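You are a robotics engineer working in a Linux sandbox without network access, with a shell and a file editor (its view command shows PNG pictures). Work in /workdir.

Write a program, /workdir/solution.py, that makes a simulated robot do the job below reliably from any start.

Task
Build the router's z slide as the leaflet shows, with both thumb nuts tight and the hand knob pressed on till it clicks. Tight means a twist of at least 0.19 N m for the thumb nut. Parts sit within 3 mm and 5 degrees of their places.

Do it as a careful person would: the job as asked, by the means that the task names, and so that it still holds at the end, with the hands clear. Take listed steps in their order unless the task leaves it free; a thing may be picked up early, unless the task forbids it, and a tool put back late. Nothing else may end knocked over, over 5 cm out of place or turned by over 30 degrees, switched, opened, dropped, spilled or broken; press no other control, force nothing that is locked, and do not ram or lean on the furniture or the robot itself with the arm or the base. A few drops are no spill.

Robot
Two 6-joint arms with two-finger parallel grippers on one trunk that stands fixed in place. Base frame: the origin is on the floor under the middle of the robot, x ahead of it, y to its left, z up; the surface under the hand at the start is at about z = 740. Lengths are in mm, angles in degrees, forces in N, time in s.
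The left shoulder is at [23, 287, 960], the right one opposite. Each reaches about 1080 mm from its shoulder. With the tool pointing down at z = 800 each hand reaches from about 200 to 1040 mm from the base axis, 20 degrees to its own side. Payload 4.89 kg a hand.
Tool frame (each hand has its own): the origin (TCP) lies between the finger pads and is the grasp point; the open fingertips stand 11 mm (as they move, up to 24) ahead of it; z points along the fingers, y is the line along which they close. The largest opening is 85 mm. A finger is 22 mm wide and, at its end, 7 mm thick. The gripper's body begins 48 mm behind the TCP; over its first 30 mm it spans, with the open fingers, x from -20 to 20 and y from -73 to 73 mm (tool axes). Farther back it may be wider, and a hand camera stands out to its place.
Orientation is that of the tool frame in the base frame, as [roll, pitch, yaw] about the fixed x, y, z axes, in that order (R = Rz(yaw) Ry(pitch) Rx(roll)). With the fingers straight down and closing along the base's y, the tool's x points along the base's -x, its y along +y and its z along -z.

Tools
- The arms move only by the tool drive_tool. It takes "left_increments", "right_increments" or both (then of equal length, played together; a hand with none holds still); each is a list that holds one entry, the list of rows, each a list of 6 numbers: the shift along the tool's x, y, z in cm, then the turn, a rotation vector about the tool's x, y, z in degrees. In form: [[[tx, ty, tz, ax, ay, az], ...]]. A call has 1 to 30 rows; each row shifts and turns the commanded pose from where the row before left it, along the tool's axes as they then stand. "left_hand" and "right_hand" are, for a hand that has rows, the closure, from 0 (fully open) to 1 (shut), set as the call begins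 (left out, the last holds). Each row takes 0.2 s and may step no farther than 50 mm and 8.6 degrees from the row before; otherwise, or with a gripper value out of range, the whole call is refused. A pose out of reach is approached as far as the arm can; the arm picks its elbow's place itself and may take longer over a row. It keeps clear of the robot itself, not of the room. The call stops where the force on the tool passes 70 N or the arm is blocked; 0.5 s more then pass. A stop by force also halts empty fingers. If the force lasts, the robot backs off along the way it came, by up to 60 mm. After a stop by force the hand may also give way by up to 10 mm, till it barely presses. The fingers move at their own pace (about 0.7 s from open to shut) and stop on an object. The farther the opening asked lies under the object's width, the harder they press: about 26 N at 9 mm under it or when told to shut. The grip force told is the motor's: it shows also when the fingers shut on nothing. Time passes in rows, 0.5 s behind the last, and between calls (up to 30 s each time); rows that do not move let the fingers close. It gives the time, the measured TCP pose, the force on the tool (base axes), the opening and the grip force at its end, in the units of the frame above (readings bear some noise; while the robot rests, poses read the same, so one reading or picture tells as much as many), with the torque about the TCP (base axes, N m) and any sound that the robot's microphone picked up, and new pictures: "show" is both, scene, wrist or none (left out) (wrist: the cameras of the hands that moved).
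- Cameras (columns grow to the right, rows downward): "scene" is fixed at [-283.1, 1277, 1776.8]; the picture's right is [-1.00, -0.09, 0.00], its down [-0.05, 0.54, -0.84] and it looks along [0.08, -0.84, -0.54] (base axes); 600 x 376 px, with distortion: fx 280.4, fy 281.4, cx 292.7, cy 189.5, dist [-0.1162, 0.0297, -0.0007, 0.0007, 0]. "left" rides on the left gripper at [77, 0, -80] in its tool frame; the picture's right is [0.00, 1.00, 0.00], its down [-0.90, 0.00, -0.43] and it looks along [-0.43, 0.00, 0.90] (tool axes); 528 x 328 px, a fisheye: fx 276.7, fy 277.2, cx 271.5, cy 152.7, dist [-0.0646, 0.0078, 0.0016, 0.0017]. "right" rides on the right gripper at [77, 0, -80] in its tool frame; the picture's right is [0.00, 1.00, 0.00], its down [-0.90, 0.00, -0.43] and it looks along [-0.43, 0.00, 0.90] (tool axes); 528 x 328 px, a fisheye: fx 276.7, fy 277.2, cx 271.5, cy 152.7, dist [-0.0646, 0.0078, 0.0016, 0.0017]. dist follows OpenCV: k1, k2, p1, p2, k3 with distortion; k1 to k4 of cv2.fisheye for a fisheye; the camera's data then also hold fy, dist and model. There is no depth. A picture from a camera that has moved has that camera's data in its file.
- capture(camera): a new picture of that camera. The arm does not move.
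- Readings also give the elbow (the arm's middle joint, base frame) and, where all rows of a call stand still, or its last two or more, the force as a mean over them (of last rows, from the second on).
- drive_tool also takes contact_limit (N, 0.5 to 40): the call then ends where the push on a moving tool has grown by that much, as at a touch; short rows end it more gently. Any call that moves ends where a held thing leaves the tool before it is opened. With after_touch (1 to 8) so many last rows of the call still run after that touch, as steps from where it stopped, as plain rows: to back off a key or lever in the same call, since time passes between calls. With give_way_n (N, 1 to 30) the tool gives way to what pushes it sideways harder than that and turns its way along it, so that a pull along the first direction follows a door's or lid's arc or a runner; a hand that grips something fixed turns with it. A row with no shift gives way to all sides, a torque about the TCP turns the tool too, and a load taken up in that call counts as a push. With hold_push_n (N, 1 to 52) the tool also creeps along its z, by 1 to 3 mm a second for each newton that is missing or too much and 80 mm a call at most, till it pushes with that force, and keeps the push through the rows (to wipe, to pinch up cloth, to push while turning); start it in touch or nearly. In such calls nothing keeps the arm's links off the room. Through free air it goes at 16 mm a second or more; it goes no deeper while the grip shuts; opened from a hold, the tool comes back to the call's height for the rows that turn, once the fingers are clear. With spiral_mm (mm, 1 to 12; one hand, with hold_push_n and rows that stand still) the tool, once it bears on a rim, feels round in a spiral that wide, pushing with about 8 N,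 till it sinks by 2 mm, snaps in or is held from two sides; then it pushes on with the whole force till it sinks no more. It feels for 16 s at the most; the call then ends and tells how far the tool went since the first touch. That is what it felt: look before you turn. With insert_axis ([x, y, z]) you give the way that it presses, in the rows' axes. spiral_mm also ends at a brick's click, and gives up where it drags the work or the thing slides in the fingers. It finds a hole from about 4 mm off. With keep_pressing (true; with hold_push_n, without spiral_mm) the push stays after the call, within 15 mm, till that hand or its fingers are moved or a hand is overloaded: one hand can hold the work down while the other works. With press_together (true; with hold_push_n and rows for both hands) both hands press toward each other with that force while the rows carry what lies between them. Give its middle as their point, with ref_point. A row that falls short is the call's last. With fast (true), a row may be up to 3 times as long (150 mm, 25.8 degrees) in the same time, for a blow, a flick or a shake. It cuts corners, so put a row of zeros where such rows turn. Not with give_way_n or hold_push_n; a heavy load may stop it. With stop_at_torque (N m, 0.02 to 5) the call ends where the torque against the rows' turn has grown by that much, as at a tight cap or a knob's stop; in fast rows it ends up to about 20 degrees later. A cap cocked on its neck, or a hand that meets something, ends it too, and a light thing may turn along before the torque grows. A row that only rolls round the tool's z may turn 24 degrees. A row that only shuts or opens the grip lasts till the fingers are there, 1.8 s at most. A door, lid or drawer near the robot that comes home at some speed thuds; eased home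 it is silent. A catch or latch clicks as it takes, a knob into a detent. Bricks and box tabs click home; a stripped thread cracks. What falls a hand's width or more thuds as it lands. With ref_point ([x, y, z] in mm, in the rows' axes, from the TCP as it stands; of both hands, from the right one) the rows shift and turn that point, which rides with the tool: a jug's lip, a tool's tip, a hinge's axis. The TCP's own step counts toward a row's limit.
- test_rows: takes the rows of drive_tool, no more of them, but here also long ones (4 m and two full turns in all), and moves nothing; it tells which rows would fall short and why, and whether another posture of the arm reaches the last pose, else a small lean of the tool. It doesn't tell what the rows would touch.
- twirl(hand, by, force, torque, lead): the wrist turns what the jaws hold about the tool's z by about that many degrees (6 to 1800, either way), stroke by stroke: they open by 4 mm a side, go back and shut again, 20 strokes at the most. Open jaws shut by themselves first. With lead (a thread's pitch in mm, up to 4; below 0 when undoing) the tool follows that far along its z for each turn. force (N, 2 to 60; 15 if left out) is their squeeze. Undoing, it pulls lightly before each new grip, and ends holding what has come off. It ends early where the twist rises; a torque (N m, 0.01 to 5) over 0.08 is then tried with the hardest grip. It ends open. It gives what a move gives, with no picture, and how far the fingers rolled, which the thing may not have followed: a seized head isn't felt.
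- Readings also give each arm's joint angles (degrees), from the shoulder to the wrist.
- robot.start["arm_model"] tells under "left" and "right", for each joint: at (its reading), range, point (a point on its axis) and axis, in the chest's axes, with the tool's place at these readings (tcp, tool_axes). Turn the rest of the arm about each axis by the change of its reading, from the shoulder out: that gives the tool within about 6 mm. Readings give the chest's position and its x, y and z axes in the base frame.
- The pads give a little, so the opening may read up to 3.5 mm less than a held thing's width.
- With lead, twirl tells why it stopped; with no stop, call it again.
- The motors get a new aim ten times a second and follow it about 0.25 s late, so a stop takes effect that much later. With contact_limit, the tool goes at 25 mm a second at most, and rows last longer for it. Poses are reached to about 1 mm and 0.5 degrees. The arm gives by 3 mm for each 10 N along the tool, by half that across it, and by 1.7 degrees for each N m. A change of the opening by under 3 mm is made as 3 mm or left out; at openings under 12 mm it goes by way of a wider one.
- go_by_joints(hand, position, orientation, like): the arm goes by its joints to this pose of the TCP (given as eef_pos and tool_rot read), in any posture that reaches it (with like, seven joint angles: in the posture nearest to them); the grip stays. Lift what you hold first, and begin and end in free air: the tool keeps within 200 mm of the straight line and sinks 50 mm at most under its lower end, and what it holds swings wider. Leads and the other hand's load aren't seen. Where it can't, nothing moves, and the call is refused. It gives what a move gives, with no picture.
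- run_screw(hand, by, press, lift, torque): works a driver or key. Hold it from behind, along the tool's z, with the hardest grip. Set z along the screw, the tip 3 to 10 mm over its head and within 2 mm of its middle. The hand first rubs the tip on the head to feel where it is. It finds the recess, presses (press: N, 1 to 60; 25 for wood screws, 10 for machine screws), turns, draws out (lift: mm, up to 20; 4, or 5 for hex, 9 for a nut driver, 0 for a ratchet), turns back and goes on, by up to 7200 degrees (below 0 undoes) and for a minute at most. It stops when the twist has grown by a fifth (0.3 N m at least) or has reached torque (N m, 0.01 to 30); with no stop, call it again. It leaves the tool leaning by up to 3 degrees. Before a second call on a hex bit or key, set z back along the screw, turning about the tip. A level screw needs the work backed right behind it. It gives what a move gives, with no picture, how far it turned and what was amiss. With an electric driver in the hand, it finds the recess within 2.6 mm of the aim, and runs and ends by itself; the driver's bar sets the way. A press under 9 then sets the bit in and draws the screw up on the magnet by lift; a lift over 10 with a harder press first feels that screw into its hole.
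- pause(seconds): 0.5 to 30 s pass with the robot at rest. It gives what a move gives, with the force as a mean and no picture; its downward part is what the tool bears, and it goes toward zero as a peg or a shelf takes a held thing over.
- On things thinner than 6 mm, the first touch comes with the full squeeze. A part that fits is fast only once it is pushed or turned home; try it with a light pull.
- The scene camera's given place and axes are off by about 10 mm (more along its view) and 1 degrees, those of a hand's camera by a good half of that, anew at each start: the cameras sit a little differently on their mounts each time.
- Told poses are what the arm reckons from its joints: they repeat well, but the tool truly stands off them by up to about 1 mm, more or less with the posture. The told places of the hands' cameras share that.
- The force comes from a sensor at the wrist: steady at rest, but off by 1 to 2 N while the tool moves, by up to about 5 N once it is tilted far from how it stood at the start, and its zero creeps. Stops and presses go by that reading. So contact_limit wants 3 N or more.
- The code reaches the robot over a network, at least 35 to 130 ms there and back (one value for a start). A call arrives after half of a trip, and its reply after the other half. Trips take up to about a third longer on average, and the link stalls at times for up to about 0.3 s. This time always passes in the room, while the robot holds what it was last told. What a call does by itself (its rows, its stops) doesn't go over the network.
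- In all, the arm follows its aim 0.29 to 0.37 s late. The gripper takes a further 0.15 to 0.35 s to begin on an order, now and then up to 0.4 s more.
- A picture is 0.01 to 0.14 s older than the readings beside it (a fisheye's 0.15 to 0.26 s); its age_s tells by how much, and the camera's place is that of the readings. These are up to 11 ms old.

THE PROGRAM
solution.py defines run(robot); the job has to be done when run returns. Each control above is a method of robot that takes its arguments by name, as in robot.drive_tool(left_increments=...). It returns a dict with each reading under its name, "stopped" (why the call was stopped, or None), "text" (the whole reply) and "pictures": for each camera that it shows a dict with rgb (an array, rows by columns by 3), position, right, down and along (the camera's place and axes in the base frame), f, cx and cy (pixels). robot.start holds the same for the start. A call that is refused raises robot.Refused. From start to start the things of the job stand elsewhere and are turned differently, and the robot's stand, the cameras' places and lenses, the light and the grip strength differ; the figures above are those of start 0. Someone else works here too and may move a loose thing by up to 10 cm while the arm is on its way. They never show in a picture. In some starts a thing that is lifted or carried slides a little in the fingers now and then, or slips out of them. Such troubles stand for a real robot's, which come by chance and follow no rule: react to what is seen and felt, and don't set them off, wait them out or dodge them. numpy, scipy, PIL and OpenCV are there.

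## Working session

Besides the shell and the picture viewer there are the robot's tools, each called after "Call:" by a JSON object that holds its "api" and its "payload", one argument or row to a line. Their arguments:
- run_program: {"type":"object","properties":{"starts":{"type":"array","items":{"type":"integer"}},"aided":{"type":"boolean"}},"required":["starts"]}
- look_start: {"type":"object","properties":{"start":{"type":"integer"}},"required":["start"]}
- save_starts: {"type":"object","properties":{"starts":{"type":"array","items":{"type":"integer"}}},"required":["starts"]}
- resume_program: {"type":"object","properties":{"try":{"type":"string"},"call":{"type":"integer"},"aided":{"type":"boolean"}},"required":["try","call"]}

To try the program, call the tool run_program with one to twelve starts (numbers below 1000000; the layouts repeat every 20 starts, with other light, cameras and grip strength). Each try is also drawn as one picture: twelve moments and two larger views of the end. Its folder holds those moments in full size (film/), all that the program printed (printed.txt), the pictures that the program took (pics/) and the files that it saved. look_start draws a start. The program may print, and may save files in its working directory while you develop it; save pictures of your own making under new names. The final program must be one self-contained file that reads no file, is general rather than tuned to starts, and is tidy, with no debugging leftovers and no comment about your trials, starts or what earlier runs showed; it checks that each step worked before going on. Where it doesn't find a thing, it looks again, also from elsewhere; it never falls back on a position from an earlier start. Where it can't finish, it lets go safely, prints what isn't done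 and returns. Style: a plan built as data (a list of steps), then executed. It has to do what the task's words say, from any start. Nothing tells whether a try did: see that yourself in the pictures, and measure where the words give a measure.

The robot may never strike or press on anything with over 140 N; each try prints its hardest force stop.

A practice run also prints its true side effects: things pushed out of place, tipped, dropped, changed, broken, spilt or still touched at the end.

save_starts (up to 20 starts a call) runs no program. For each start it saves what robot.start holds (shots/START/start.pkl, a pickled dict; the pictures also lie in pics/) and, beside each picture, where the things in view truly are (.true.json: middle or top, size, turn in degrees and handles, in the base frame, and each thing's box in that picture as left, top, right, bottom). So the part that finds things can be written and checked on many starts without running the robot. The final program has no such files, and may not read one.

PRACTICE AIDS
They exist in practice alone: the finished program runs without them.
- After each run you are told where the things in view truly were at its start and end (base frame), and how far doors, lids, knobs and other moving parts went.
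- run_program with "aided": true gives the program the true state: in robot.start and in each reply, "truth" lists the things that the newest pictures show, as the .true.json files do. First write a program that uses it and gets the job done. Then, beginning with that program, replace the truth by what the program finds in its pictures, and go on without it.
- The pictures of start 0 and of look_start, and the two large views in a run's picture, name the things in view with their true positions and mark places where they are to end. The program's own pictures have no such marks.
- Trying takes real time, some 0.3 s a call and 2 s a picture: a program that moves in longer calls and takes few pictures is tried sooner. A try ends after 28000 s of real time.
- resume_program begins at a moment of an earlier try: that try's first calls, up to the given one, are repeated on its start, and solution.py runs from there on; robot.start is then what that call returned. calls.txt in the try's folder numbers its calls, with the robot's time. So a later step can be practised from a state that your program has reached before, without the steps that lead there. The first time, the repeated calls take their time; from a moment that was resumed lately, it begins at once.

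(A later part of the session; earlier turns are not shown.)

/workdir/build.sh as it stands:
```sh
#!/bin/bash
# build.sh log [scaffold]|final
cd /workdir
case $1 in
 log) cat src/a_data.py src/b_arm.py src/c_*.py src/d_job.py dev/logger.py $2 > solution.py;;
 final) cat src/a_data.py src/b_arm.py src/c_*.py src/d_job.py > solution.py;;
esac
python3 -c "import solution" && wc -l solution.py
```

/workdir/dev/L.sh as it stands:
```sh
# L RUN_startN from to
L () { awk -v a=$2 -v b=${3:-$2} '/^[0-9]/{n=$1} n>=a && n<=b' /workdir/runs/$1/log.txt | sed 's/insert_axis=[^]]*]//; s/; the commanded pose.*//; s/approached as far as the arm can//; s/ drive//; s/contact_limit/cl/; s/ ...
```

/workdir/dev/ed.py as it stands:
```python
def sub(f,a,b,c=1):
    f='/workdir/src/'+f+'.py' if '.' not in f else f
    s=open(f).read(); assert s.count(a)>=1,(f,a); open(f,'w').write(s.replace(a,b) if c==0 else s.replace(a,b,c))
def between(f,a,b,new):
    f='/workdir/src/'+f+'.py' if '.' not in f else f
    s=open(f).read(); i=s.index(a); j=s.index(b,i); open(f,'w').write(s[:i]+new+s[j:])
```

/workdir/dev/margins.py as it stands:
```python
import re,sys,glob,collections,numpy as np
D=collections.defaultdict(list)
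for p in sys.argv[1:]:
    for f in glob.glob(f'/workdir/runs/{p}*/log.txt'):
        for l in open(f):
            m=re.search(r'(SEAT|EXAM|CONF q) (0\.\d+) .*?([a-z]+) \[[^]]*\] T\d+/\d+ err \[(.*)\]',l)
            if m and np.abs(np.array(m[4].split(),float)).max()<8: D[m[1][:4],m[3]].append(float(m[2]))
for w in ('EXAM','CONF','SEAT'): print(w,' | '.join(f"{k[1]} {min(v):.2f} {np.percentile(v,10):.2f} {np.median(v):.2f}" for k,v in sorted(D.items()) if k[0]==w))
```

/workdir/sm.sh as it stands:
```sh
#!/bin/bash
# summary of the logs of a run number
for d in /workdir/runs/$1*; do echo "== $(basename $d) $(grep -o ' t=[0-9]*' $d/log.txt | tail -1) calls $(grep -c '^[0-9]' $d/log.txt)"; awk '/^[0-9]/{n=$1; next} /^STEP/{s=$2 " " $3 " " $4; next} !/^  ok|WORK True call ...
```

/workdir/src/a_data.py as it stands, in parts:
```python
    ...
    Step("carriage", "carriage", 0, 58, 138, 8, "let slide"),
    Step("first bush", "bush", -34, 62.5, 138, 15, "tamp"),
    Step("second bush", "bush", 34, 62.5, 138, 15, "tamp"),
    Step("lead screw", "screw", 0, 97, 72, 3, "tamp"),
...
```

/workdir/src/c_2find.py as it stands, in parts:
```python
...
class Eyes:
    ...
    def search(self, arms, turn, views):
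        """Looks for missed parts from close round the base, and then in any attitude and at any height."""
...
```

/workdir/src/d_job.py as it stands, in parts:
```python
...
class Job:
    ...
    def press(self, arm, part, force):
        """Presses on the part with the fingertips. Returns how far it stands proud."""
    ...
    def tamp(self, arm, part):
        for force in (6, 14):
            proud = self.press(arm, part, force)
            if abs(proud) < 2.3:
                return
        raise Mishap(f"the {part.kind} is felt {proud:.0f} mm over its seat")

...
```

```bash
cd /workdir; ./sm.sh 037 140 14; for r in runs/037_start*; do tail -1 $r/printed.txt; done; python3 dev/margins.py 037
```

```text
== 037_start100  t=2045 calls 695
139 [second guide rod] HELD [ 1.3 -0.1 5. ] m 0.49 rod [793.7 35.3 854.9] T0/0 err [-0.3 1.3 -5.1]
173 [first buffer ] HELD [-1.7 -0.3 -0. ] m 0.39 buffer [793.5 -35.2 896.9] T0/1 err [-0.5 -0.2 -0.1]
237 [carriage ] HELD [-2. 0.8 0.7] m 0.62 carriage [792.7 2. 905.1] T0/0 err [-1.3 -0. -0.9]
338 [lead screw ] HELD [-1.3 0.2 1.1] m 0.71 screw [795.5 -0.1 903.2] T0/0 err [-0.5 -0.1 -0.8]
373 [top bridge ] HELD [-2.5 1.1 0.5] m 0.61 bridge [792.7 2.7 925. ] T1/0 err [-1.3 0.7 -0. ]
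551 [hand knob ] hand knob: stopped in row 7 (right hand): the held thing left the tool
560 SEAT 0.00 dz None None
591 MOVE right pick [866 -72 769 172 8] a 0 w 38.0 place [631 0 769 0 8] cost 14
620 MOVE right pick [643 -14 762 -52 -60] a -4 w 38.0 place [ 642 8 776 -135 30] cost 28
647 MOVE left pick [ 618 -9 767 -135 -60] a 0 w 38.0 place [625 0 767 0 30] cost 14
695 The z slide is built.
== 037_start101  t=1624 calls 585
43 MOVE right pick [ 565 -116 770 90 16] a 0 w 26.0 place [ 427 -130 770 0 16] cost 16
53 MOVE right pick [ 565 -109 768 -90 0] a 0 w 26.0 place [ 434 -130 768 0 0] cost 14
156 [second guide rod] HELD [-1.2 -0.8 0.8] m 0.45 rod [594.4 31.9 859.1] T0/0 err [-0.6 -1.1 -0.9]
254 [carriage ] HELD [-2. -0.7 1.1] m 0.52 carriage [593.7 -3.4 904.9] T0/0 err [-0.3 -1.4 -1.1]
389 [top bridge ] HELD [-1. 1.2 0.1] m 0.69 bridge [593.3 -0. 926. ] T0/0 err [-0.7 -1. 0. ]
585 [hand knob ] The z slide is built.
== 037_start102  t=1657 calls 571
173 [first buffer ] HELD [ 1.6 0.2 -1.1] m 0.41 buffer [695.5 -36.2 898.5] T4/0 err [-0.5 -0.2 0.5]
236 [carriage ] HELD [-3.1 -0.7 0.8] m 0.61 carriage [694.2 -4.7 904.3] T0/0 err [-0.8 -1.7 -0.7]
571 [hand knob ] The z slide is built.
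== 037_start103  t=1771 calls 626
69 [lower bearing ] HELD [ 1.3 -0.2 -2.2] m 0.39 bearing [796.2 50.1 793.5] T1/3 err [0.2 0.1 1.5]
197 [second buffer ] EXAM 0.06 buffer [597.3 136.8 745. ] T0/0 err [-77.7 7.8 -0. ]
238 HELD [ 1.7 0.1 -1.3] m 0.35 buffer [794.7 85.5 898.4] T2/0 err [-0.3 0.5 0.4]
342 [second bush ] PRESS bush 2.4
348 PRESS bush 2.1
502 [second thumb nut] MOVE right pick [ 794 -279 768 75 0] a 0 w 26.0 place [605 160 768 0 0] cost 9
553 PRESS nut 2.1
626 [hand knob ] The z slide is built.
== 037_start104  t=1702 calls 572
135 [second guide rod] HELD [2. 0.8 2.6] m 0.50 rod [646.7 187.9 857.1] T0/0 err [ 0.7 0.9 -2.9]
169 [first buffer ] HELD [ 2. 0.2 -0.7] m 0.40 buffer [646. 119.3 896.9] T1/1 err [-0. 1.3 -0.1]
263 [first bush ] HELD [2.5 0.6 0.3] m 0.50 bush [646.2 119.8 908.6] T0/1 err [ 0.2 1.8 -0.4]
444 [first thumb nut] HELD [1.9 0.7 0.4] m 0.48 nut [645.9 91.4 912.6] T0/0 err [-0.1 0.4 -0.4]
560 [hand knob ] HELD [1.4 0.7 0.4] m 0.56 knob [646.1 153.4 929.2] T1/0 err [0.1 1.4 0.2]
568 PRESS knob -1.8
572 The z slide is built.
== 037_start105  t=1767 calls 635
68 [lower bearing ] HELD [-0.3 0.1 -1.8] m 0.54 bearing [744.5 0.3 793.7] T0/1 err [0.5 0.3 0.7]
95 [first guide rod] first guide rod: stopped in row 4 (left hand): the held thing left the tool
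105 SEAT 0.13 dz 16.8 None
315 [first bush ] PRESS bush 1.8
334 [second bush ] MOVE right pick [ 646 -192 764 -63 -56] a 0 w 22.0 place [544 160 790 0 27] cost 15
635 [hand knob ] The z slide is built.
== 037_start106  t=1656 calls 573
168 [first buffer ] HELD [-0.9 -0.1 -1.4] m 0.43 buffer [594.4 64. 898.7] T0/3 err [ 0.4 -1. 0.7]
200 [second buffer ] HELD [-1.8 -0.1 -0.2] m 0.45 buffer [593.9 131.1 897.4] T2/1 err [-0.1 -0.9 0.4]
305 [second bush ] HELD [-1.4 -0.8 0.7] m 0.65 bush [593.7 130.9 908.3] T0/0 err [-0.3 -1.1 0.3]
372 [top bridge ] HELD [-1.4 -0.9 0.3] m 0.67 bridge [593.3 97.3 924.8] T0/0 err [-0.7 -0.7 -0.2]
561 [hand knob ] HELD [-1.5 -0.7 -0.3] m 0.50 knob [594.5 97. 928.8] T2/1 err [-0.5 -1. -0.2]
573 The z slide is built.
== 037_start107  t=1681 calls 580
103 [first guide rod] HELD [ 1. -0.2 1.7] m 0.60 rod [692.6 68.2 857.9] T1/0 err [-0.4 0.2 -2.1]
172 [first buffer ] HELD [-0.3 -0. -1.6] m 0.33 buffer [694.4 66.7 898. ] T5/1 err [ 0.4 -0.3 1. ]
343 [lead screw ] HELD [0.2 0.9 1.3] m 0.61 screw [693.5 102.8 903.6] T0/0 err [-0.5 0.8 -1.4]
580 [hand knob ] The z slide is built.
== 037_start108  t=1751 calls 593
43 MOVE left pick [ 820 12 769 -165 8] a 0 w 26.0 place [543 30 769 0 8] cost 13
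51 MOVE left pick [816 11 768 0 0] a 0 w 26.0 place [546 -90 768 0 0] cost 8
195 [first buffer ] HELD [ 0.6 -0.1 -3.1] m 0.35 buffer [744.9 -35.6 899.6] T9/4 err [-0.1 -0.6 1.6]
326 [second bush ] HELD [-1.6 -0.3 1.1] m 0.53 bush [746. 34.3 908.1] T1/0 err [ 1. 1.3 -0.9]
593 [hand knob ] The z slide is built.
== 037_start109  t=1908 calls 665
134 [second guide rod] HELD [ 1.6 -0.3 0.7] m 0.58 rod [743.6 137.3 859.7] T1/0 err [-0.4 1.3 -0.3]
167 [first buffer ] HELD [3.1 0.1 0.1] m 0.47 buffer [743.9 70.6 897. ] T2/1 err [-0.1 2.6 1. ]
232 [carriage ] HELD [-2.2 0.7 0.7] m 0.58 carriage [742.3 103.8 905.4] T1/0 err [-0.7 1.8 -0.6]
293 [second bush ] second bush: stopped in row 12 (right hand): the held thing left the tool
305 SEAT 0.00 dz None None
337 MOVE right pick [855 -82 767 -78 36] a 0 w 22.0 place [ 608 -200 784 0 -47] cost 19
394 [lead screw ] EXAM 0.42 screw [794.3 316.8 816. ] T0/0 err [-0.7 1.8 0. ]
541 [second thumb nut] MOVE right pick [ 711 -224 768 82 0] a 0 w 26.0 place [584 200 768 0 0] cost 9
665 [hand knob ] The z slide is built.
EXAM bearing 0.57 0.61 0.74 | bridge 0.67 0.73 0.81 | buffer 0.55 0.58 0.70 | bush 0.49 0.60 0.67 | carriage 0.53 0.56 0.61 | knob 0.53 0.54 0.57 | nut 0.68 0.72 0.78 | rod 0.51 0.58 0.62 | screw 0.42 0.46 0.59 | spacer 0.60 0.65 0.71
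CONF bearing 0.45 0.64 0.76 | bridge 0.72 0.77 0.86 | buffer 0.51 0.69 0.74 | bush 0.55 0.61 0.72 | carriage 0.59 0.59 0.66 | knob 0.46 0.47 0.50 | nut 0.71 0.72 0.78 | rod 0.55 0.64 0.68 | screw 0.60 0.60 0.64 | spacer 0.66 0.66 0.73
SEAT bearing 0.60 0.61 0.64 | bridge 0.68 0.72 0.79 | buffer 0.48 0.51 0.61 | bush 0.66 0.72 0.78 | carriage 0.58 0.60 0.64 | knob 0.47 0.48 0.50 | nut 0.66 0.66 0.73 | rod 0.58 0.60 0.66 | screw 0.60 0.68 0.73 | spacer 0.53 0.53 0.57
```

View /workdir/runs/037_start100/film.png

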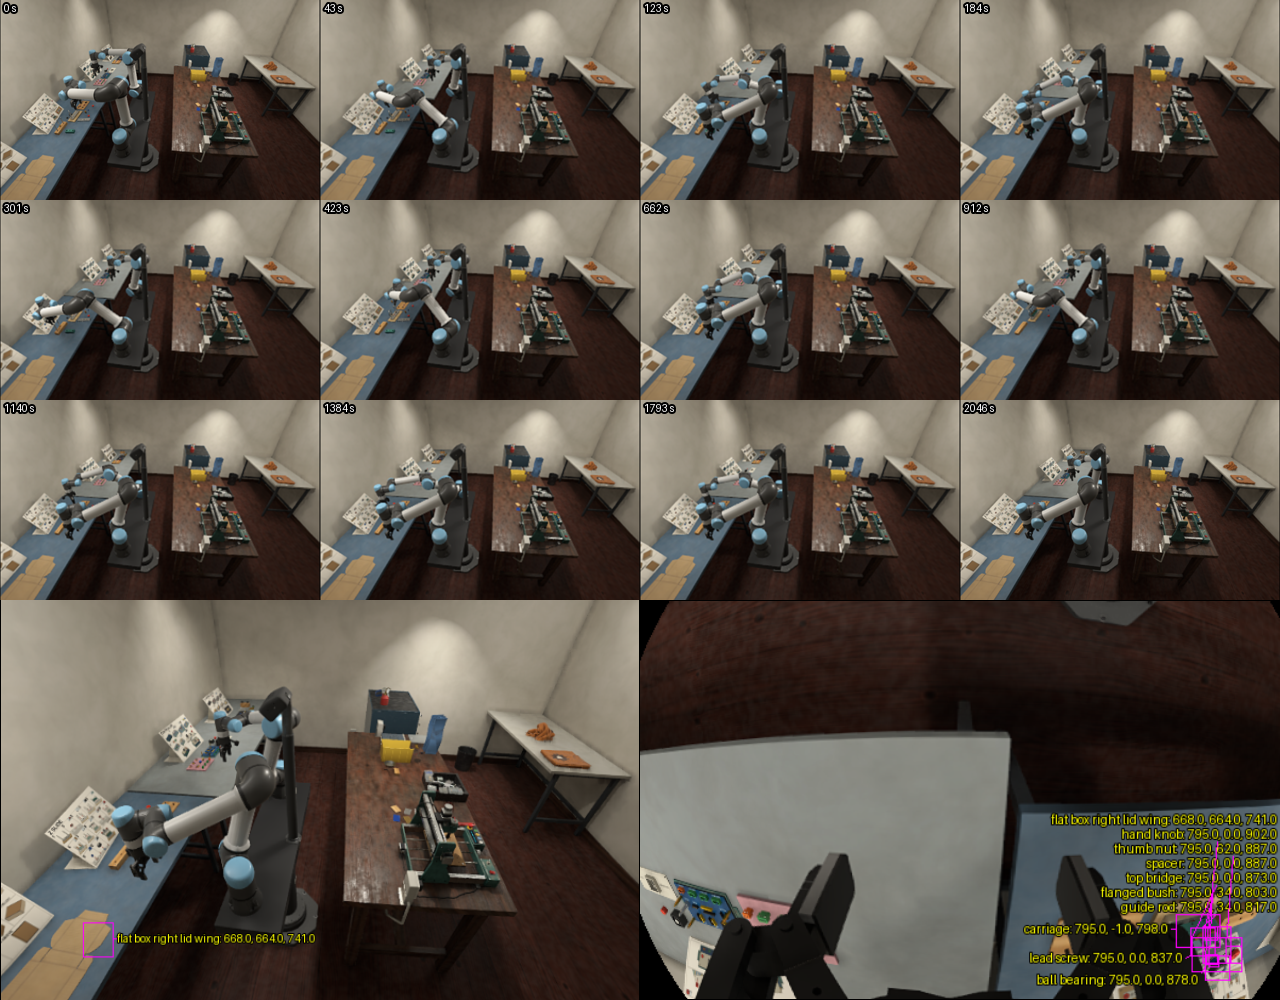

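```bash
cd /workdir; python3 - <<'E'
import re,glob,collections,numpy as np
D=collections.defaultdict(list)
for f in sorted(glob.glob('runs/03[2-7]*/log.txt')+glob.glob('runs/02[45]*/log.txt')):
    for l in open(f):
        m=re.search(r'PRESS (\w+) (-?[\d.]+)',l)
        if m: D[m[1]].append((float(m[2]),f.split('/')[1][1:].replace('_start','/')))
for k,v in D.items():
    a=np.array([x for x,_ in v]); print(k,len(a),np.percentile(a,[0,5,50,95]).round(1),[(x,r) for x,r in sorted(v)[::-1] if x>1.6][:10])
E
source dev/L.sh; L 037_start103 330 352 | cut -c1-200
```

```text
bearing 77 [-1.5 -0.3  0.3  1. ] []
rod 88 [-1.3 -0.7  0.   0.7] []
bush 73 [-0.7  0.5  1.3  2. ] [(2.4, '37/103'), (2.2, '33/88'), (2.1, '37/103'), (2.1, '34/96'), (2.0, '34/96'), (1.8, '37/105'), (1.8, '37/103'), (1.8, '32/84'), (1.8, '24/52'), (1.8, '24/44')]
screw 35 [-0.3 -0.1  0.5  1. ] []
bridge 33 [-0.5 -0.3  0.3  0.8] []
nut 66 [-0.8  0.3  0.9  1.8] [(2.1, '37/103'), (1.9, '34/96'), (1.8, '34/96'), (1.8, '33/88')]
spacer 33 [-1.5 -1.1  0.3  1.2] []
knob 32 [-2.7 -1.6 -0.8 -0.1] []
330 r PIC look_at check_held new
331 l PIC check_held new put_in
332 r d=[479,62,-184] t=757.0 p=[420,-469,1019] r=[180,0,180] f=[0,0,0] w=84.8 g=0.1 
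  ok HELD [ 0.2  0.1 -0. ] m 0.57 bush [795.1  84.5 908] T1/1 err [ 0.1 -0.5 -0]
333 l d=[-0,-0,8] t=758.5 p=[794,83,932] r=[179,-0,104] f=[0,-0,-0] w=22.0 g=38.7 [bush [795,84,900] -19/1] 
334 l cl=6.0 d=[-0,0,41] t=765.1 p=[795,83,891] r=[180,-0,104] f=[2,0,1] w=22.0 g=39.0 [bush [795,85,859] -19/1] 
335 l cl=6.0 d=[-0,0,41] t=771.6 p=[795,84,849] r=[-179,-0,104] f=[1,-1,0] w=22.0 g=38.8 [rod [795,85,817] -167/1] 
336 l cl=6.0 d=[-0,0,13] t=774.4 p=[795,84,837] r=[180,-0,104] f=[2,-1,4] w=22.0 g=39.1 [rod [795,85,817] -167/1] 
  WORK True calls 3 left -14.8
337 l hand=0.66 d=[0,0,0] t=776.2 p=[795,84,837] r=[180,-0,104] f=[0,-0,0] w=28.8 g=0.0 [rod [795,85,817] -167/1] 
338 l d=[0,0,-17] t=777.5 p=[794,84,852] r=[180,-0,104] f=[0,-0,-0] w=28.8 g=0.0 [rod [795,85,817] -167/1] 
339 l hand=0.84 d=[0,0,0] t=779.1 p=[795,85,853] r=[180,-0,104] f=[0,-0,-0] w=13.6 g=0.0 [rod [795,85,817] -167/1] 
340 l hand=0.84 d=[0,0,0] t=780.0 p=[795,85,852] r=[180,-0,104] f=[0,-0,-0] w=13.6 g=0.1 [rod [795,85,817] -167/1] 
341 l cl=6 d=[-0,-0,14] t=783.0 p=[795,85,846] r=[180,-0,104] f=[1,-0,1] w=14.0 g=0.0 [rod [795,85,817] -167/1] row 12 (left hand): TOUCH
342 l d=[0,0,-10] t=784.1 p=[795,85,855] r=[180,-0,104] f=[1,-0,-0] w=14.0 g=0.0 [rod [795,85,817] -168/1] 
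  PRESS bush 2.4
343 l d=[0,0,-13] t=785.3 p=[794,85,868] r=[180,-0,104] f=[1,-0,-0] w=14.0 g=0.1 [rod [795,85,817] -168/1] 
344 l hand=0.84 d=[0,0,0] t=786.5 p=[794,85,868] r=[180,-0,104] f=[0,-0,-0] w=14.0 g=0.1 [rod [795,85,817] -168/1] 
345 l hand=0.84 d=[0,0,0] t=787.4 p=[794,85,868] r=[180,-0,104] f=[1,0,-0] w=14.0 g=0.1 [rod [795,85,817] -168/1] 
346 l cl=14 d=[-0,-0,27] t=794.0 p=[794,84,846] r=[179,-0,104] f=[0,-0,10] w=14.0 g=0.4 [rod [795,85,817] -168/1] 
347 l cl=14 d=[-0,0,5] t=796.1 p=[795,84,846] r=[179,-0,104] f=[-1,1,20] w=14.0 g=0.4 [rod [795,85,817] -168/1] 
348 l d=[0,0,-10] t=797.3 p=[794,85,846] r=[179,-0,104] f=[1,-0,2] w=14.0 g=0.0 [rod [795,85,817] -168/1] 
  PRESS bush 2.1
349 l d=[1,0,-85] t=799.5 p=[794,84,929] r=[-180,-0,104] f=[0,0,-0] w=14.0 g=0.1 
350 l hand=0.0 d=[36,-40,11] t=804.5 p=[738,64,911] r=[180,19,-159] f=[1,-0,-0] w=85.2 g=0.0 
351 l PIC look_at over_seat new
  ok SEAT 0.80 dz 0.8 bush [794.9  85.5 803] T0/0 err [-0.1  0.5  0]
STEP lead screw
352 l d=[-6,-0,-17] t=806.1 p=[738,64,929] r=[179,19,-159] f=[1,-1,-0] w=85.2 g=0.1 
```

```bash
cd /workdir; PYTHONPATH=dev python3 - <<'E'
from ed import *
sub('a_data','''"bush", -34, 62.5,''','''"bush", -34, 63,''')
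sub('a_data','''"bush", 34, 62.5,''','''"bush", 34, 63,''')
sub('d_job','''        for force in (6, 14):
            proud = self.press(arm, part, force)
            if abs(proud) < 2.3:''','''        for force, tolerance in ((6, 2), (14, 3)):
            proud = self.press(arm, part, force)
            if abs(proud) < tolerance:''')
E
./build.sh log
```

```text
2066 solution.py
```

Call:
{"api": "run_program", "payload": {
  "starts": [110,111,112,113,114,115,116,117,118,119],
  "aided": true
}}

```text
start 110: the program ran to its end; ended at 1830 s after 610 calls; force stops 0; side effects: none; picture: runs/038_start110/film.png
truly, at the start (base frame, mm): ball bearing middle [856.0, -105.0, 752.0], turned -101.0 degrees; guide rod middle [895.0, 370.0, 809.0], turned -90.0 degrees; rubber buffer middle [713.0, -226.0, 745.0], turned -61.0 degrees; flanged bush middle [756.0, -167.0, 757.0], turned 114.0 degrees; ball bearing middle [890.0, -60.0, 760.0], turned -90.0 degrees; guide rod middle [895.0, 260.0, 809.0], turned -90.0 degrees; rubber buffer middle [950.0, -169.0, 745.0], turned -91.0 degrees; flanged bush middle [754.0, -37.0, 757.0], turned -132.0 degrees; carriage middle [737.0, 158.0, 754.0], turned 81.0 degrees; lead screw middle [895.0, 315.0, 816.0], turned -90.0 degrees; top bridge middle [702.0, 338.0, 747.0], turned -57.0 degrees; spacer middle [669.0, -121.0, 745.0], turned -155.0 degrees; thumb nut middle [644.0, 57.0, 748.0], turned -131.0 degrees; hand knob middle [825.0, -242.0, 750.0], turned -98.0 degrees
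truly, at the end (base frame, mm): ball bearing middle [845.0, 100.0, 878.0], turned -171.0 degrees; guide rod middle [845.0, 134.0, 817.0], turned -158.0 degrees; flanged bush middle [845.0, 134.0, 803.0], turned 23.0 degrees; guide rod middle [845.0, 66.0, 817.0], turned -168.0 degrees; rubber buffer middle [845.0, 65.0, 779.0], turned -25.0 degrees; flanged bush middle [845.0, 66.0, 803.0], turned 152.0 degrees; carriage middle [845.0, 99.0, 798.0], turned 90.0 degrees; lead screw middle [845.0, 100.0, 837.0], turned -89.0 degrees; top bridge middle [845.0, 100.0, 873.0], turned -90.0 degrees; spacer middle [845.0, 100.0, 887.0], turned 138.0 degrees; thumb nut middle [845.0, 162.0, 887.0], turned -131.0 degrees; thumb nut middle [845.0, 38.0, 887.0], turned 127.0 degrees; hand knob middle [845.0, 100.0, 902.0], turned -38.0 degrees
truly, parts that move: flat box lid flap turns from 90 (shut) to 0 (open) degrees: 0 at the start, 0 to 0 on the way, 0 at the end; flat box left lid wing turns from 90 (shut) to 0 (open) degrees: 0 at the start, 0 to 0 on the way, 0 at the end; flat box lid turns from 90 (shut) to 0 (open) degrees: 0 at the start, 0 to 0 on the way, 0 at the end; flat box right lid wing turns from 90 (shut) to 0 (open) degrees: 0 at the start, 0 to 0 on the way, 0 at the end

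start 111: the program ran to its end; ended at 1695 s after 573 calls; force stops 0; side effects: none; picture: runs/038_start111/film.png
truly, at the start (base frame, mm): ball bearing middle [741.0, -126.0, 752.0], turned -90.0 degrees; guide rod middle [795.0, 320.0, 809.0], turned -90.0 degrees; rubber buffer middle [836.0, -9.0, 745.0], turned 58.0 degrees; flanged bush middle [642.0, -175.0, 757.0], turned -118.0 degrees; ball bearing middle [788.0, -126.0, 756.0], turned -93.0 degrees; guide rod middle [795.0, 210.0, 809.0], turned -90.0 degrees; rubber buffer middle [617.0, -32.0, 745.0], turned 96.0 degrees; flanged bush middle [679.0, -36.0, 757.0], turned 65.0 degrees; carriage middle [644.0, 67.0, 754.0], turned -51.0 degrees; lead screw middle [795.0, 265.0, 816.0], turned -90.0 degrees; top bridge middle [638.0, 242.0, 747.0], turned -42.0 degrees; spacer middle [534.0, -67.0, 745.0], turned -50.0 degrees; thumb nut middle [672.0, -279.0, 748.0], turned -106.0 degrees; thumb nut middle [607.0, -107.0, 748.0], turned 51.0 degrees; hand knob middle [935.0, -257.0, 750.0], turned -12.0 degrees
truly, at the end (base frame, mm): guide rod middle [745.0, 84.0, 817.0], turned -167.0 degrees; flanged bush middle [745.0, 84.0, 803.0], turned -43.0 degrees; ball bearing middle [745.0, 50.0, 878.0], turned -92.0 degrees; guide rod middle [745.0, 16.0, 817.0], turned -157.0 degrees; flanged bush middle [745.0, 16.0, 803.0], turned 133.0 degrees; carriage middle [745.0, 50.0, 798.0], turned -90.0 degrees; lead screw middle [745.0, 50.0, 837.0], turned -90.0 degrees; top bridge middle [746.0, 50.0, 873.0], turned -90.0 degrees; spacer middle [745.0, 50.0, 887.0], turned 18.0 degrees; thumb nut middle [745.0, 112.0, 887.0], turned -69.0 degrees; thumb nut middle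 [745.0, -12.0, 887.0], turned 84.0 degrees; hand knob middle [745.0, 50.0, 902.0], turned 56.0 degrees; flat box right lid wing middle [618.0, 714.0, 741.0], turned to 0.0 degrees (shut 90.0, open 0.0); flat box lid flap middle [720.0, 620.0, 741.0], turned to 0.0 degrees (shut 90.0, open 0.0)
truly, parts that move: flat box right lid wing turns from 90 (shut) to 0 (open) degrees: 0 at the start, 0 to 0 on the way, 0 at the end; flat box lid flap turns from 90 (shut) to 0 (open) degrees: 0 at the start, 0 to 0 on the way, 0 at the end

start 112: the program ran to its end; ended at 1777 s after 664 calls; force stops 0; side effects: none; picture: runs/038_start112/film.png
truly, at the start (base frame, mm): ball bearing middle [582.0, -198.0, 752.0], turned -86.0 degrees; guide rod middle [645.0, 270.0, 809.0], turned -90.0 degrees; rubber buffer middle [763.0, -78.0, 745.0], turned -88.0 degrees; flanged bush middle [678.0, 64.0, 757.0], turned 40.0 degrees; ball bearing middle [630.0, -196.0, 752.0], turned -81.0 degrees; guide rod middle [645.0, 160.0, 809.0], turned -90.0 degrees; rubber buffer middle [494.0, -142.0, 745.0], turned -121.0 degrees; flanged bush middle [821.0, -294.0, 757.0], turned -161.0 degrees; carriage middle [425.0, 304.0, 754.0], turned 72.0 degrees; lead screw middle [645.0, 215.0, 816.0], turned -90.0 degrees; top bridge middle [573.0, 380.0, 747.0], turned 41.0 degrees; spacer middle [468.0, 12.0, 745.0], turned 116.0 degrees; thumb nut middle [391.0, 68.0, 748.0], turned 133.0 degrees; thumb nut middle [387.0, -242.0, 748.0], turned 52.0 degrees; hand knob middle [514.0, 109.0, 750.0], turned -120.0 degrees
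truly, at the end (base frame, mm): guide rod middle [595.0, 34.0, 817.0], turned -165.0 degrees; flanged bush middle [595.0, -34.0, 803.0], turned -16.0 degrees; ball bearing middle [595.0, 0.0, 878.0], turned -78.0 degrees; guide rod middle [595.0, -34.0, 817.0], turned -167.0 degrees; flanged bush middle [595.0, 34.0, 803.0], turned -86.0 degrees; carriage middle [595.0, 0.0, 798.0], turned 90.0 degrees; lead screw middle [595.0, 0.0, 837.0], turned -98.0 degrees; top bridge middle [595.0, 0.0, 873.0], turned 90.0 degrees; spacer middle [595.0, 0.0, 887.0], turned 50.0 degrees; thumb nut middle [595.0, -62.0, 887.0], turned 35.0 degrees; thumb nut middle [595.0, 62.0, 887.0], turned 83.0 degrees; hand knob middle [595.0, 0.0, 902.0], turned 171.0 degrees; flat box lid flap middle [570.0, 570.0, 741.0], turned to 0.0 degrees (shut 90.0, open 0.0); flat box right lid wing middle [468.0, 664.0, 741.0], turned to 0.0 degrees (shut 90.0, open 0.0); flat box lid middle [570.0, 667.0, 741.0], turned to 0.0 degrees (shut 90.0, open 0.0); motor terminal middle [570.0, -749.0, 761.0], turned -90.0 degrees
truly, parts that move: flat box lid flap turns from 90 (shut) to 0 (open) degrees: 0 at the start, 0 to 0 on the way, 0 at the end; flat box right lid wing turns from 90 (shut) to 0 (open) degrees: 0 at the start, 0 to 0 on the way, 0 at the end; flat box lid turns from 90 (shut) to 0 (open) degrees: 0 at the start, 0 to 0 on the way, 0 at the end; flat box left lid wing turns from 90 (shut) to 0 (open) degrees: 0 at the start, 0 to 0 on the way, 0 at the end; flat box back wall turns from 90 (shut) to 0 (open) degrees: -0 at the start, -0 to -0 on the way, -0 at the end; flat box right back ear turns from 90 (shut) to 0 (open) degrees: 0 at the start, 0 to 0 on the way, 0 at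 the end

start 113: the program ran to its end; ended at 1783 s after 604 calls; force stops 0; side effects: none; picture: runs/038_start113/film.png
truly, at the start (base frame, mm): ball bearing middle [764.0, -207.0, 752.0], turned -76.0 degrees; guide rod middle [795.0, 270.0, 809.0], turned -90.0 degrees; rubber buffer middle [602.0, 73.0, 745.0], turned -154.0 degrees; flanged bush middle [872.0, -256.0, 757.0], turned -12.0 degrees; ball bearing middle [790.0, -160.0, 760.0], turned -90.0 degrees; guide rod middle [795.0, 160.0, 809.0], turned -90.0 degrees; rubber buffer middle [653.0, -97.0, 745.0], turned -72.0 degrees; flanged bush middle [642.0, -216.0, 757.0], turned -21.0 degrees; carriage middle [910.0, 273.0, 754.0], turned 145.0 degrees; lead screw middle [795.0, 215.0, 816.0], turned -90.0 degrees; top bridge middle [646.0, 225.0, 747.0], turned 79.0 degrees; spacer middle [846.0, -212.0, 745.0], turned -160.0 degrees; thumb nut middle [670.0, -40.0, 748.0], turned 121.0 degrees; thumb nut middle [878.0, 34.0, 748.0], turned 136.0 degrees; hand knob middle [667.0, -268.0, 750.0], turned 86.0 degrees
truly, at the end (base frame, mm): ball bearing middle [745.0, 0.0, 878.0], turned -31.0 degrees; guide rod middle [745.0, 34.0, 817.0], turned -20.0 degrees; flanged bush middle [745.0, 34.0, 803.0], turned 78.0 degrees; guide rod middle [745.0, -34.0, 817.0], turned -147.0 degrees; flanged bush middle [745.0, -34.0, 803.0], turned 70.0 degrees; carriage middle [745.0, 0.0, 798.0], turned 90.0 degrees; lead screw middle [745.0, 0.0, 837.0], turned -90.0 degrees; top bridge middle [745.0, 0.0, 873.0], turned 90.0 degrees; spacer middle [745.0, 0.0, 887.0], turned -93.0 degrees; thumb nut middle [745.0, 62.0, 887.0], turned 163.0 degrees; thumb nut middle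 [745.0, -62.0, 887.0], turned 32.0 degrees; hand knob middle [745.0, 0.0, 902.0], turned 153.0 degrees; flat box right lid wing middle [618.0, 664.0, 741.0], turned to 0.0 degrees (shut 90.0, open 0.0); flat box lid flap middle [720.0, 570.0, 741.0], turned to 0.0 degrees (shut 90.0, open 0.0)
truly, parts that move: flat box right lid wing turns from 90 (shut) to 0 (open) degrees: 0 at the start, 0 to 0 on the way, 0 at the end; flat box lid flap turns from 90 (shut) to 0 (open) degrees: 0 at the start, 0 to 0 on the way, 0 at the end; flat box right back ear turns from 90 (shut) to 0 (open) degrees: 0 at the start, 0 to 0 on the way, 0 at the end; flat box lid turns from 90 (shut) to 0 (open) degrees: 0 at the start, 0 to 0 on the way, 0 at the end

start 114: the program ran to its end; ended at 1861 s after 655 calls; force stops 0; side effects: none; picture: runs/038_start114/film.png
truly, at the start (base frame, mm): ball bearing middle [701.0, -99.0, 752.0], turned -82.0 degrees; guide rod middle [745.0, 370.0, 809.0], turned -90.0 degrees; rubber buffer middle [594.0, 22.0, 745.0], turned 80.0 degrees; flanged bush middle [855.0, -63.0, 757.0], turned 49.0 degrees; ball bearing middle [704.0, -57.0, 752.0], turned -84.0 degrees; guide rod middle [745.0, 260.0, 809.0], turned -90.0 degrees; rubber buffer middle [775.0, -2.0, 745.0], turned 92.0 degrees; flanged bush middle [589.0, -26.0, 757.0], turned -17.0 degrees; carriage middle [509.0, 252.0, 754.0], turned -120.0 degrees; lead screw middle [745.0, 315.0, 816.0], turned -90.0 degrees; top bridge middle [638.0, 273.0, 747.0], turned 96.0 degrees; spacer middle [525.0, -47.0, 745.0], turned -29.0 degrees; thumb nut middle [588.0, -234.0, 748.0], turned 116.0 degrees; thumb nut middle [492.0, 167.0, 748.0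], turned 103.0 degrees; hand knob middle [521.0, -180.0, 750.0], turned -44.0 degrees; slide leaflet middle [952.0, 215.0, 873.0], turned -77.0 degrees
truly, at the end (base frame, mm): ball bearing middle [695.0, 100.0, 878.0], turned -61.0 degrees; guide rod middle [695.0, 134.0, 817.0], turned -167.0 degrees; flanged bush middle [695.0, 134.0, 803.0], turned 122.0 degrees; guide rod middle [695.0, 66.0, 817.0], turned 123.0 degrees; rubber buffer middle [695.0, 65.0, 779.0], turned -16.0 degrees; flanged bush middle [695.0, 66.0, 803.0], turned -105.0 degrees; carriage middle [695.0, 100.0, 798.0], turned -90.0 degrees; lead screw middle [695.0, 100.0, 837.0], turned -89.0 degrees; top bridge middle [696.0, 100.0, 873.0], turned 90.0 degrees; spacer middle [695.0, 100.0, 887.0], turned 62.0 degrees; thumb nut middle [695.0, 162.0, 887.0], turned 146.0 degrees; thumb nut middle [695.0, 38.0, 887.0], turned 1.0 degrees; hand knob middle [695.0, 100.0, 902.0], turned 23.0 degrees; motor terminal middle [670.0, -649.0, 761.0], turned -90.0 degrees; motor terminal middle [670.0, -695.0, 761.0], turned -90.0 degrees; flat box lid flap middle [670.0, 670.0, 741.0], turned to 0.0 degrees (shut 90.0, open 0.0)
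truly, parts that move: flat box lid flap turns from 90 (shut) to 0 (open) degrees: 0 at the start, 0 to 0 on the way, 0 at the end; flat box right lid wing turns from 90 (shut) to 0 (open) degrees: 0 at the start, 0 to 0 on the way, 0 at the end

start 115: the program ran to its end; ended at 1831 s after 627 calls; force stops 0; side effects: none; picture: runs/038_start115/film.png
truly, at the start (base frame, mm): ball bearing middle [775.0, -103.0, 752.0], turned -80.0 degrees; guide rod middle [795.0, 370.0, 809.0], turned -90.0 degrees; rubber buffer middle [585.0, -101.0, 745.0], turned 166.0 degrees; flanged bush middle [632.0, 110.0, 757.0], turned 9.0 degrees; ball bearing middle [734.0, -103.0, 754.0], turned -104.0 degrees; guide rod middle [795.0, 260.0, 809.0], turned -90.0 degrees; rubber buffer middle [766.0, -247.0, 745.0], turned -7.0 degrees; flanged bush middle [636.0, 28.0, 757.0], turned -72.0 degrees; carriage middle [661.0, 327.0, 754.0], turned 72.0 degrees; lead screw middle [795.0, 315.0, 816.0], turned -90.0 degrees; top bridge middle [601.0, 213.0, 747.0], turned 177.0 degrees; spacer middle [562.0, -21.0, 745.0], turned -156.0 degrees; thumb nut middle [806.0, 164.0, 748.0], turned 159.0 degrees; thumb nut middle [751.0, -14.0, 748.0], turned -33.0 degrees; hand knob middle [573.0, 104.0, 750.0], turned -14.0 degrees
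truly, at the end (base frame, mm): ball bearing middle [745.0, 100.0, 878.0], turned -7.0 degrees; guide rod middle [745.0, 134.0, 817.0], turned -157.0 degrees; rubber buffer middle [745.0, 66.0, 779.0], turned -104.0 degrees; flanged bush middle [745.0, 66.0, 803.0], turned 94.0 degrees; guide rod middle [745.0, 66.0, 817.0], turned -168.0 degrees; flanged bush middle [745.0, 134.0, 803.0], turned -148.0 degrees; carriage middle [745.0, 100.0, 798.0], turned 90.0 degrees; lead screw middle [745.0, 100.0, 837.0], turned -90.0 degrees; top bridge middle [745.0, 100.0, 873.0], turned 90.0 degrees; spacer middle [745.0, 100.0, 887.0], turned -88.0 degrees; thumb nut middle [745.0, 38.0, 887.0], turned -166.0 degrees; thumb nut middle [745.0, 162.0, 887.0], turned 131.0 degrees; hand knob middle [745.0, 100.0, 902.0], turned -81.0 degrees; motor terminal middle [720.0, -649.0, 761.0], turned -90.0 degrees
truly, parts that move: flat box lid flap turns from 90 (shut) to 0 (open) degrees: 0 at the start, 0 to 0 on the way, 0 at the end; flat box left lid wing turns from 90 (shut) to 0 (open) degrees: 0 at the start, 0 to 0 on the way, 0 at the end

start 116: the program ran to its end; ended at 1546 s after 555 calls; force stops 0; side effects: none; picture: runs/038_start116/film.png
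truly, at the start (base frame, mm): ball bearing middle [737.0, -205.0, 754.0], turned -75.0 degrees; guide rod middle [745.0, 270.0, 809.0], turned -90.0 degrees; rubber buffer middle [463.0, -142.0, 745.0], turned 12.0 degrees; flanged bush middle [528.0, -145.0, 757.0], turned 173.0 degrees; ball bearing middle [697.0, -162.0, 755.0], turned -91.0 degrees; guide rod middle [745.0, 160.0, 809.0], turned -90.0 degrees; rubber buffer middle [808.0, -133.0, 745.0], turned 134.0 degrees; flanged bush middle [572.0, -194.0, 757.0], turned -58.0 degrees; carriage middle [560.0, -12.0, 754.0], turned -102.0 degrees; lead screw middle [745.0, 215.0, 816.0], turned -90.0 degrees; top bridge middle [826.0, 173.0, 747.0], turned 99.0 degrees; spacer middle [807.0, -89.0, 745.0], turned -46.0 degrees; thumb nut middle [816.0, -31.0, 748.0], turned -133.0 degrees; thumb nut middle [607.0, -138.0, 748.0], turned 175.0 degrees; hand knob middle [522.0, -235.0, 750.0], turned 179.0 degrees
truly, at the end (base frame, mm): ball bearing middle [695.0, 0.0, 878.0], turned -80.0 degrees; guide rod middle [695.0, 34.0, 817.0], turned -156.0 degrees; flanged bush middle [695.0, -34.0, 803.0], turned -116.0 degrees; guide rod middle [695.0, -34.0, 817.0], turned -147.0 degrees; flanged bush middle [695.0, 34.0, 803.0], turned 17.0 degrees; carriage middle [695.0, 0.0, 798.0], turned -90.0 degrees; lead screw middle [695.0, 0.0, 837.0], turned -89.0 degrees; top bridge middle [696.0, 0.0, 873.0], turned 90.0 degrees; spacer middle [695.0, 0.0, 887.0], turned 5.0 degrees; thumb nut middle [695.0, -62.0, 887.0], turned -137.0 degrees; thumb nut middle [695.0, 62.0, 887.0], turned -154.0 degrees; hand knob middle [695.0, 0.0, 902.0], turned -113.0 degrees; flat box right lid wing middle [568.0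, 664.0, 741.0], turned to 0.0 degrees (shut 90.0, open 0.0); flat box lid flap middle [670.0, 570.0, 741.0], turned to 0.0 degrees (shut 90.0, open 0.0); flat box lid middle [670.0, 667.0, 741.0], turned to 0.0 degrees (shut 90.0, open 0.0); flat box right back ear middle [558.0, 770.0, 741.0], turned to 0.0 degrees (shut 90.0, open 0.0)
truly, parts that move: flat box right lid wing turns from 90 (shut) to 0 (open) degrees: 0 at the start, 0 to 0 on the way, 0 at the end; flat box lid flap turns from 90 (shut) to 0 (open) degrees: 0 at the start, 0 to 0 on the way, 0 at the end; flat box lid turns from 90 (shut) to 0 (open) degrees: 0 at the start, 0 to 0 on the way, 0 at the end; flat box right back ear turns from 90 (shut) to 0 (open) degrees: 0 at the start, 0 to 0 on the way, 0 at the end

start 117: the program ran to its end; ended at 1695 s after 569 calls; force stops 0; side effects: none; picture: runs/038_start117/film.png
truly, at the start (base frame, mm): ball bearing middle [699.0, -117.0, 752.0], turned -97.0 degrees; guide rod middle [745.0, 320.0, 809.0], turned -90.0 degrees; rubber buffer middle [807.0, -228.0, 745.0], turned 54.0 degrees; flanged bush middle [535.0, -147.0, 757.0], turned 71.0 degrees; ball bearing middle [740.0, -110.0, 760.0], turned -90.0 degrees; guide rod middle [745.0, 210.0, 809.0], turned -90.0 degrees; rubber buffer middle [579.0, 114.0, 745.0], turned -135.0 degrees; flanged bush middle [630.0, 28.0, 757.0], turned 64.0 degrees; carriage middle [869.0, 233.0, 754.0], turned 28.0 degrees; lead screw middle [745.0, 265.0, 816.0], turned -90.0 degrees; top bridge middle [597.0, 205.0, 747.0], turned -17.0 degrees; spacer middle [775.0, -55.0, 745.0], turned -178.0 degrees; thumb nut middle [534.0, 84.0, 748.0], turned -5.0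 degrees; thumb nut middle [775.0, -11.0, 748.0], turned 119.0 degrees; hand knob middle [508.0, 22.0, 750.0], turned -65.0 degrees; flat box lid flap middle [670.0, 620.0, 741.0], turned to 0.0 degrees (shut 90.0, open 0.0)
truly, at the end (base frame, mm): ball bearing middle [695.0, 50.0, 878.0], turned -31.0 degrees; guide rod middle [695.0, 84.0, 817.0], turned -158.0 degrees; flanged bush middle [695.0, 84.0, 803.0], turned 164.0 degrees; guide rod middle [695.0, 16.0, 817.0], turned -22.0 degrees; rubber buffer middle [694.0, 16.0, 779.0], turned 138.0 degrees; flanged bush middle [695.0, 16.0, 803.0], turned -41.0 degrees; carriage middle [695.0, 50.0, 798.0], turned 91.0 degrees; lead screw middle [695.0, 50.0, 837.0], turned -99.0 degrees; top bridge middle [695.0, 50.0, 873.0], turned -90.0 degrees; spacer middle [695.0, 50.0, 887.0], turned -179.0 degrees; thumb nut middle [695.0, 112.0, 887.0], turned -101.0 degrees; thumb nut middle [695.0, -12.0, 887.0], turned 84.0 degrees; hand knob middle [695.0, 50.0, 902.0], turned -132.0 degrees; flat box right lid wing middle [568.0, 714.0, 741.0], turned to 0.0 degrees (shut 90.0, open 0.0); flat box lid flap middle [670.0, 620.0, 741.0], turned to 0.0 degrees (shut 90.0, open 0.0); motor terminal middle [670.0, -699.0, 761.0], turned -90.0 degrees
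truly, parts that move: flat box lid flap turns from 90 (shut) to 0 (open) degrees: 0 at the start, 0 to 0 on the way, 0 at the end; flat box right lid wing turns from 90 (shut) to 0 (open) degrees: 0 at the start, 0 to 0 on the way, 0 at the end; flat box lid turns from 90 (shut) to 0 (open) degrees: 0 at the start, 0 to 0 on the way, 0 at the end

start 118: the program ran to its end; ended at 1797 s after 641 calls; force stops 0; side effects: none; picture: runs/038_start118/film.png
truly, at the start (base frame, mm): ball bearing middle [782.0, -187.0, 752.0], turned -89.0 degrees; guide rod middle [845.0, 270.0, 809.0], turned -90.0 degrees; rubber buffer middle [737.0, -144.0, 745.0], turned 96.0 degrees; flanged bush middle [692.0, -145.0, 757.0], turned -37.0 degrees; ball bearing middle [830.0, -179.0, 752.0], turned -86.0 degrees; guide rod middle [845.0, 160.0, 809.0], turned -90.0 degrees; rubber buffer middle [648.0, -71.0, 745.0], turned -81.0 degrees; flanged bush middle [913.0, -171.0, 757.0], turned 79.0 degrees; carriage middle [641.0, 217.0, 754.0], turned -94.0 degrees; lead screw middle [845.0, 215.0, 816.0], turned -90.0 degrees; top bridge middle [742.0, 142.0, 747.0], turned 66.0 degrees; thumb nut middle [723.0, -326.0, 748.0], turned -86.0 degrees; thumb nut middle [902.0, -249.0, 748.0], turned -6.0 degrees; hand knob middle [687.0, -257.0, 750.0], turned -72.0 degrees
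truly, at the end (base frame, mm): ball bearing middle [796.0, 0.0, 878.0], turned -89.0 degrees; guide rod middle [795.0, 34.0, 817.0], turned -50.0 degrees; flanged bush middle [796.0, -34.0, 803.0], turned 53.0 degrees; flanged bush middle [795.0, 34.0, 803.0], turned 151.0 degrees; carriage middle [795.0, -1.0, 798.0], turned -89.0 degrees; lead screw middle [795.0, 0.0, 837.0], turned -75.0 degrees; top bridge middle [796.0, 0.0, 873.0], turned 90.0 degrees; spacer middle [796.0, 0.0, 887.0], turned 143.0 degrees; thumb nut middle [795.0, 62.0, 887.0], turned -51.0 degrees; thumb nut middle [795.0, -62.0, 887.0], turned 28.0 degrees; hand knob middle [795.0, 0.0, 902.0], turned -4.0 degrees; flat box right lid wing middle [668.0, 664.0, 741.0], turned to 0.0 degrees (shut 90.0, open 0.0)
truly, parts that move: flat box right lid wing turns from 90 (shut) to 0 (open) degrees: 0 at the start, 0 to 0 on the way, 0 at the end; flat box lid flap turns from 90 (shut) to 0 (open) degrees: 0 at the start, 0 to 0 on the way, 0 at the end

start 119: the program ran to its end; ended at 1677 s after 573 calls; force stops 0; side effects: none; picture: runs/038_start119/film.png
truly, at the start (base frame, mm): ball bearing middle [738.0, -148.0, 752.0], turned -96.0 degrees; guide rod middle [795.0, 320.0, 809.0], turned -90.0 degrees; rubber buffer middle [586.0, -119.0, 745.0], turned -79.0 degrees; flanged bush middle [555.0, -293.0, 757.0], turned -160.0 degrees; ball bearing middle [783.0, -156.0, 754.0], turned -74.0 degrees; guide rod middle [795.0, 210.0, 809.0], turned -90.0 degrees; rubber buffer middle [752.0, -67.0, 745.0], turned -60.0 degrees; flanged bush middle [599.0, -171.0, 757.0], turned -83.0 degrees; carriage middle [857.0, 96.0, 754.0], turned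 94.0 degrees; lead screw middle [795.0, 265.0, 816.0], turned -90.0 degrees; top bridge middle [637.0, 348.0, 747.0], turned -32.0 degrees; spacer middle [603.0, 138.0, 745.0], turned 34.0 degrees; thumb nut middle [828.0, 11.0, 748.0], turned 10.0 degrees; thumb nut middle [664.0, -174.0, 748.0], turned -137.0 degrees; hand knob middle [688.0, 164.0, 750.0], turned -142.0 degrees
truly, at the end (base frame, mm): guide rod middle [745.0, 84.0, 817.0], turned -22.0 degrees; flanged bush middle [745.0, 84.0, 803.0], turned -79.0 degrees; ball bearing middle [745.0, 50.0, 878.0], turned -70.0 degrees; guide rod middle [745.0, 16.0, 817.0], turned -158.0 degrees; flanged bush middle [745.0, 16.0, 803.0], turned -8.0 degrees; carriage middle [745.0, 50.0, 798.0], turned 90.0 degrees; lead screw middle [745.0, 50.0, 837.0], turned -81.0 degrees; top bridge middle [745.0, 50.0, 873.0], turned -90.0 degrees; spacer middle [745.0, 50.0, 887.0], turned -26.0 degrees; thumb nut middle [745.0, -12.0, 887.0], turned -27.0 degrees; thumb nut middle [745.0, 112.0, 887.0], turned -102.0 degrees; hand knob middle [745.0, 50.0, 902.0], turned -141.0 degrees; flat box right lid wing middle [618.0, 714.0, 741.0], turned to 0.0 degrees (shut 90.0, open 0.0); flat box lid flap middle [720.0, 620.0, 741.0], turned to 0.0 degrees (shut 90.0, open 0.0)
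truly, parts that move: flat box right lid wing turns from 90 (shut) to 0 (open) degrees: 0 at the start, 0 to 0 on the way, 0 at the end; flat box lid flap turns from 90 (shut) to 0 (open) degrees: 0 at the start, 0 to 0 on the way, 0 at the end; flat box left lid wing turns from 90 (shut) to 0 (open) degrees: 0 at the start, 0 to 0 on the way, 0 at the end; flat box lid turns from 90 (shut) to 0 (open) degrees: 0 at the start, 0 to 0 on the way, 0 at the end
```

```bash
cd /workdir; ./sm.sh 038 140 30 | grep -v " HELD "; python3 dev/margins.py 038
```

```text
== 038_start110  t=1830 calls 610
43 MOVE right pick [923 1 770 15 16] a 0 w 26.0 place [677 100 770 0 16] cost 13
49 MOVE right pick [924 0 770 22 16] a 0 w 26.0 place [637 230 770 0 16] cost 13
610 [hand knob ] The z slide is built.
== 038_start111  t=1694 calls 573
573 [hand knob ] The z slide is built.
== 038_start112  t=1777 calls 664
198 [second buffer ] second buffer: stopped in row 12 (left hand): the held thing left the tool
210 SEAT 0.00 dz None None
248 second buffer: stopped in row 6 (left hand): the held thing left the tool
260 SEAT 0.00 dz None None
553 PRESS nut 1.9
664 The z slide is built.
== 038_start113  t=1782 calls 604
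43 MOVE right pick [666 -39 769 0 8] a 0 w 26.0 place [581 0 769 0 8] cost 10
52 MOVE right pick [670 -40 768 0 0] a 0 w 26.0 place [544 -40 768 0 0] cost 8
297 [first bush ] first bush: stopped in row 2 (right hand): the held thing left the tool
604 [hand knob ] The z slide is built.
== 038_start114  t=1861 calls 655
97 [first guide rod] first guide rod: stopped in row 20 (left hand): the held thing left the tool
107 SEAT 0.13 dz 14.8 None
204 [first buffer ] first buffer: the buffer is no longer where it was
215 SEAT 0.00 dz None None
655 The z slide is built.
== 038_start115  t=1831 calls 627
43 MOVE right pick [751 -17 770 90 16] a 4 w 26.0 place [543 230 770 0 16] cost 18
53 MOVE right pick [751 -19 770 90 24] a 4 w 26.0 place [ 540 -200 770 0 24] cost 19
66 NO MOVE
78 MOVE left pick [816 163 770 0 -24] a 0 w 26.0 place [ 635 -170 770 0 -24] cost 15
627 [hand knob ] The z slide is built.
== 038_start116  t=1545 calls 555
555 [hand knob ] The z slide is built.
== 038_start117  t=1694 calls 569
569 [hand knob ] The z slide is built.
== 038_start118  t=1797 calls 641
115 first guide rod: the rod is not seen in its place
150 [second guide rod] second guide rod: stopped in row 4 (left hand): the held thing left the tool
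160 SEAT 0.10 dz 16.8 None
641 [hand knob ] The z slide is built.
== 038_start119  t=1677 calls 573
573 [hand knob ] The z slide is built.
EXAM bearing 0.64 0.66 0.77 | bridge 0.67 0.69 0.78 | buffer 0.47 0.58 0.70 | bush 0.61 0.65 0.69 | carriage 0.58 0.58 0.61 | knob 0.51 0.55 0.58 | nut 0.69 0.74 0.79 | rod 0.51 0.52 0.59 | screw 0.48 0.51 0.60 | spacer 0.62 0.64 0.70
CONF bearing 0.52 0.61 0.76 | bridge 0.72 0.79 0.83 | buffer 0.58 0.68 0.72 | bush 0.66 0.67 0.72 | carriage 0.56 0.57 0.64 | knob 0.47 0.47 0.53 | nut 0.68 0.72 0.77 | rod 0.59 0.63 0.69 | screw 0.58 0.58 0.61 | spacer 0.65 0.69 0.73
SEAT bearing 0.58 0.58 0.63 | bridge 0.69 0.70 0.76 | buffer 0.46 0.48 0.57 | bush 0.59 0.70 0.77 | carriage 0.60 0.60 0.65 | knob 0.48 0.50 0.51 | nut 0.65 0.67 0.71 | rod 0.49 0.58 0.64 | screw 0.68 0.70 0.72 | spacer 0.52 0.53 0.57
```

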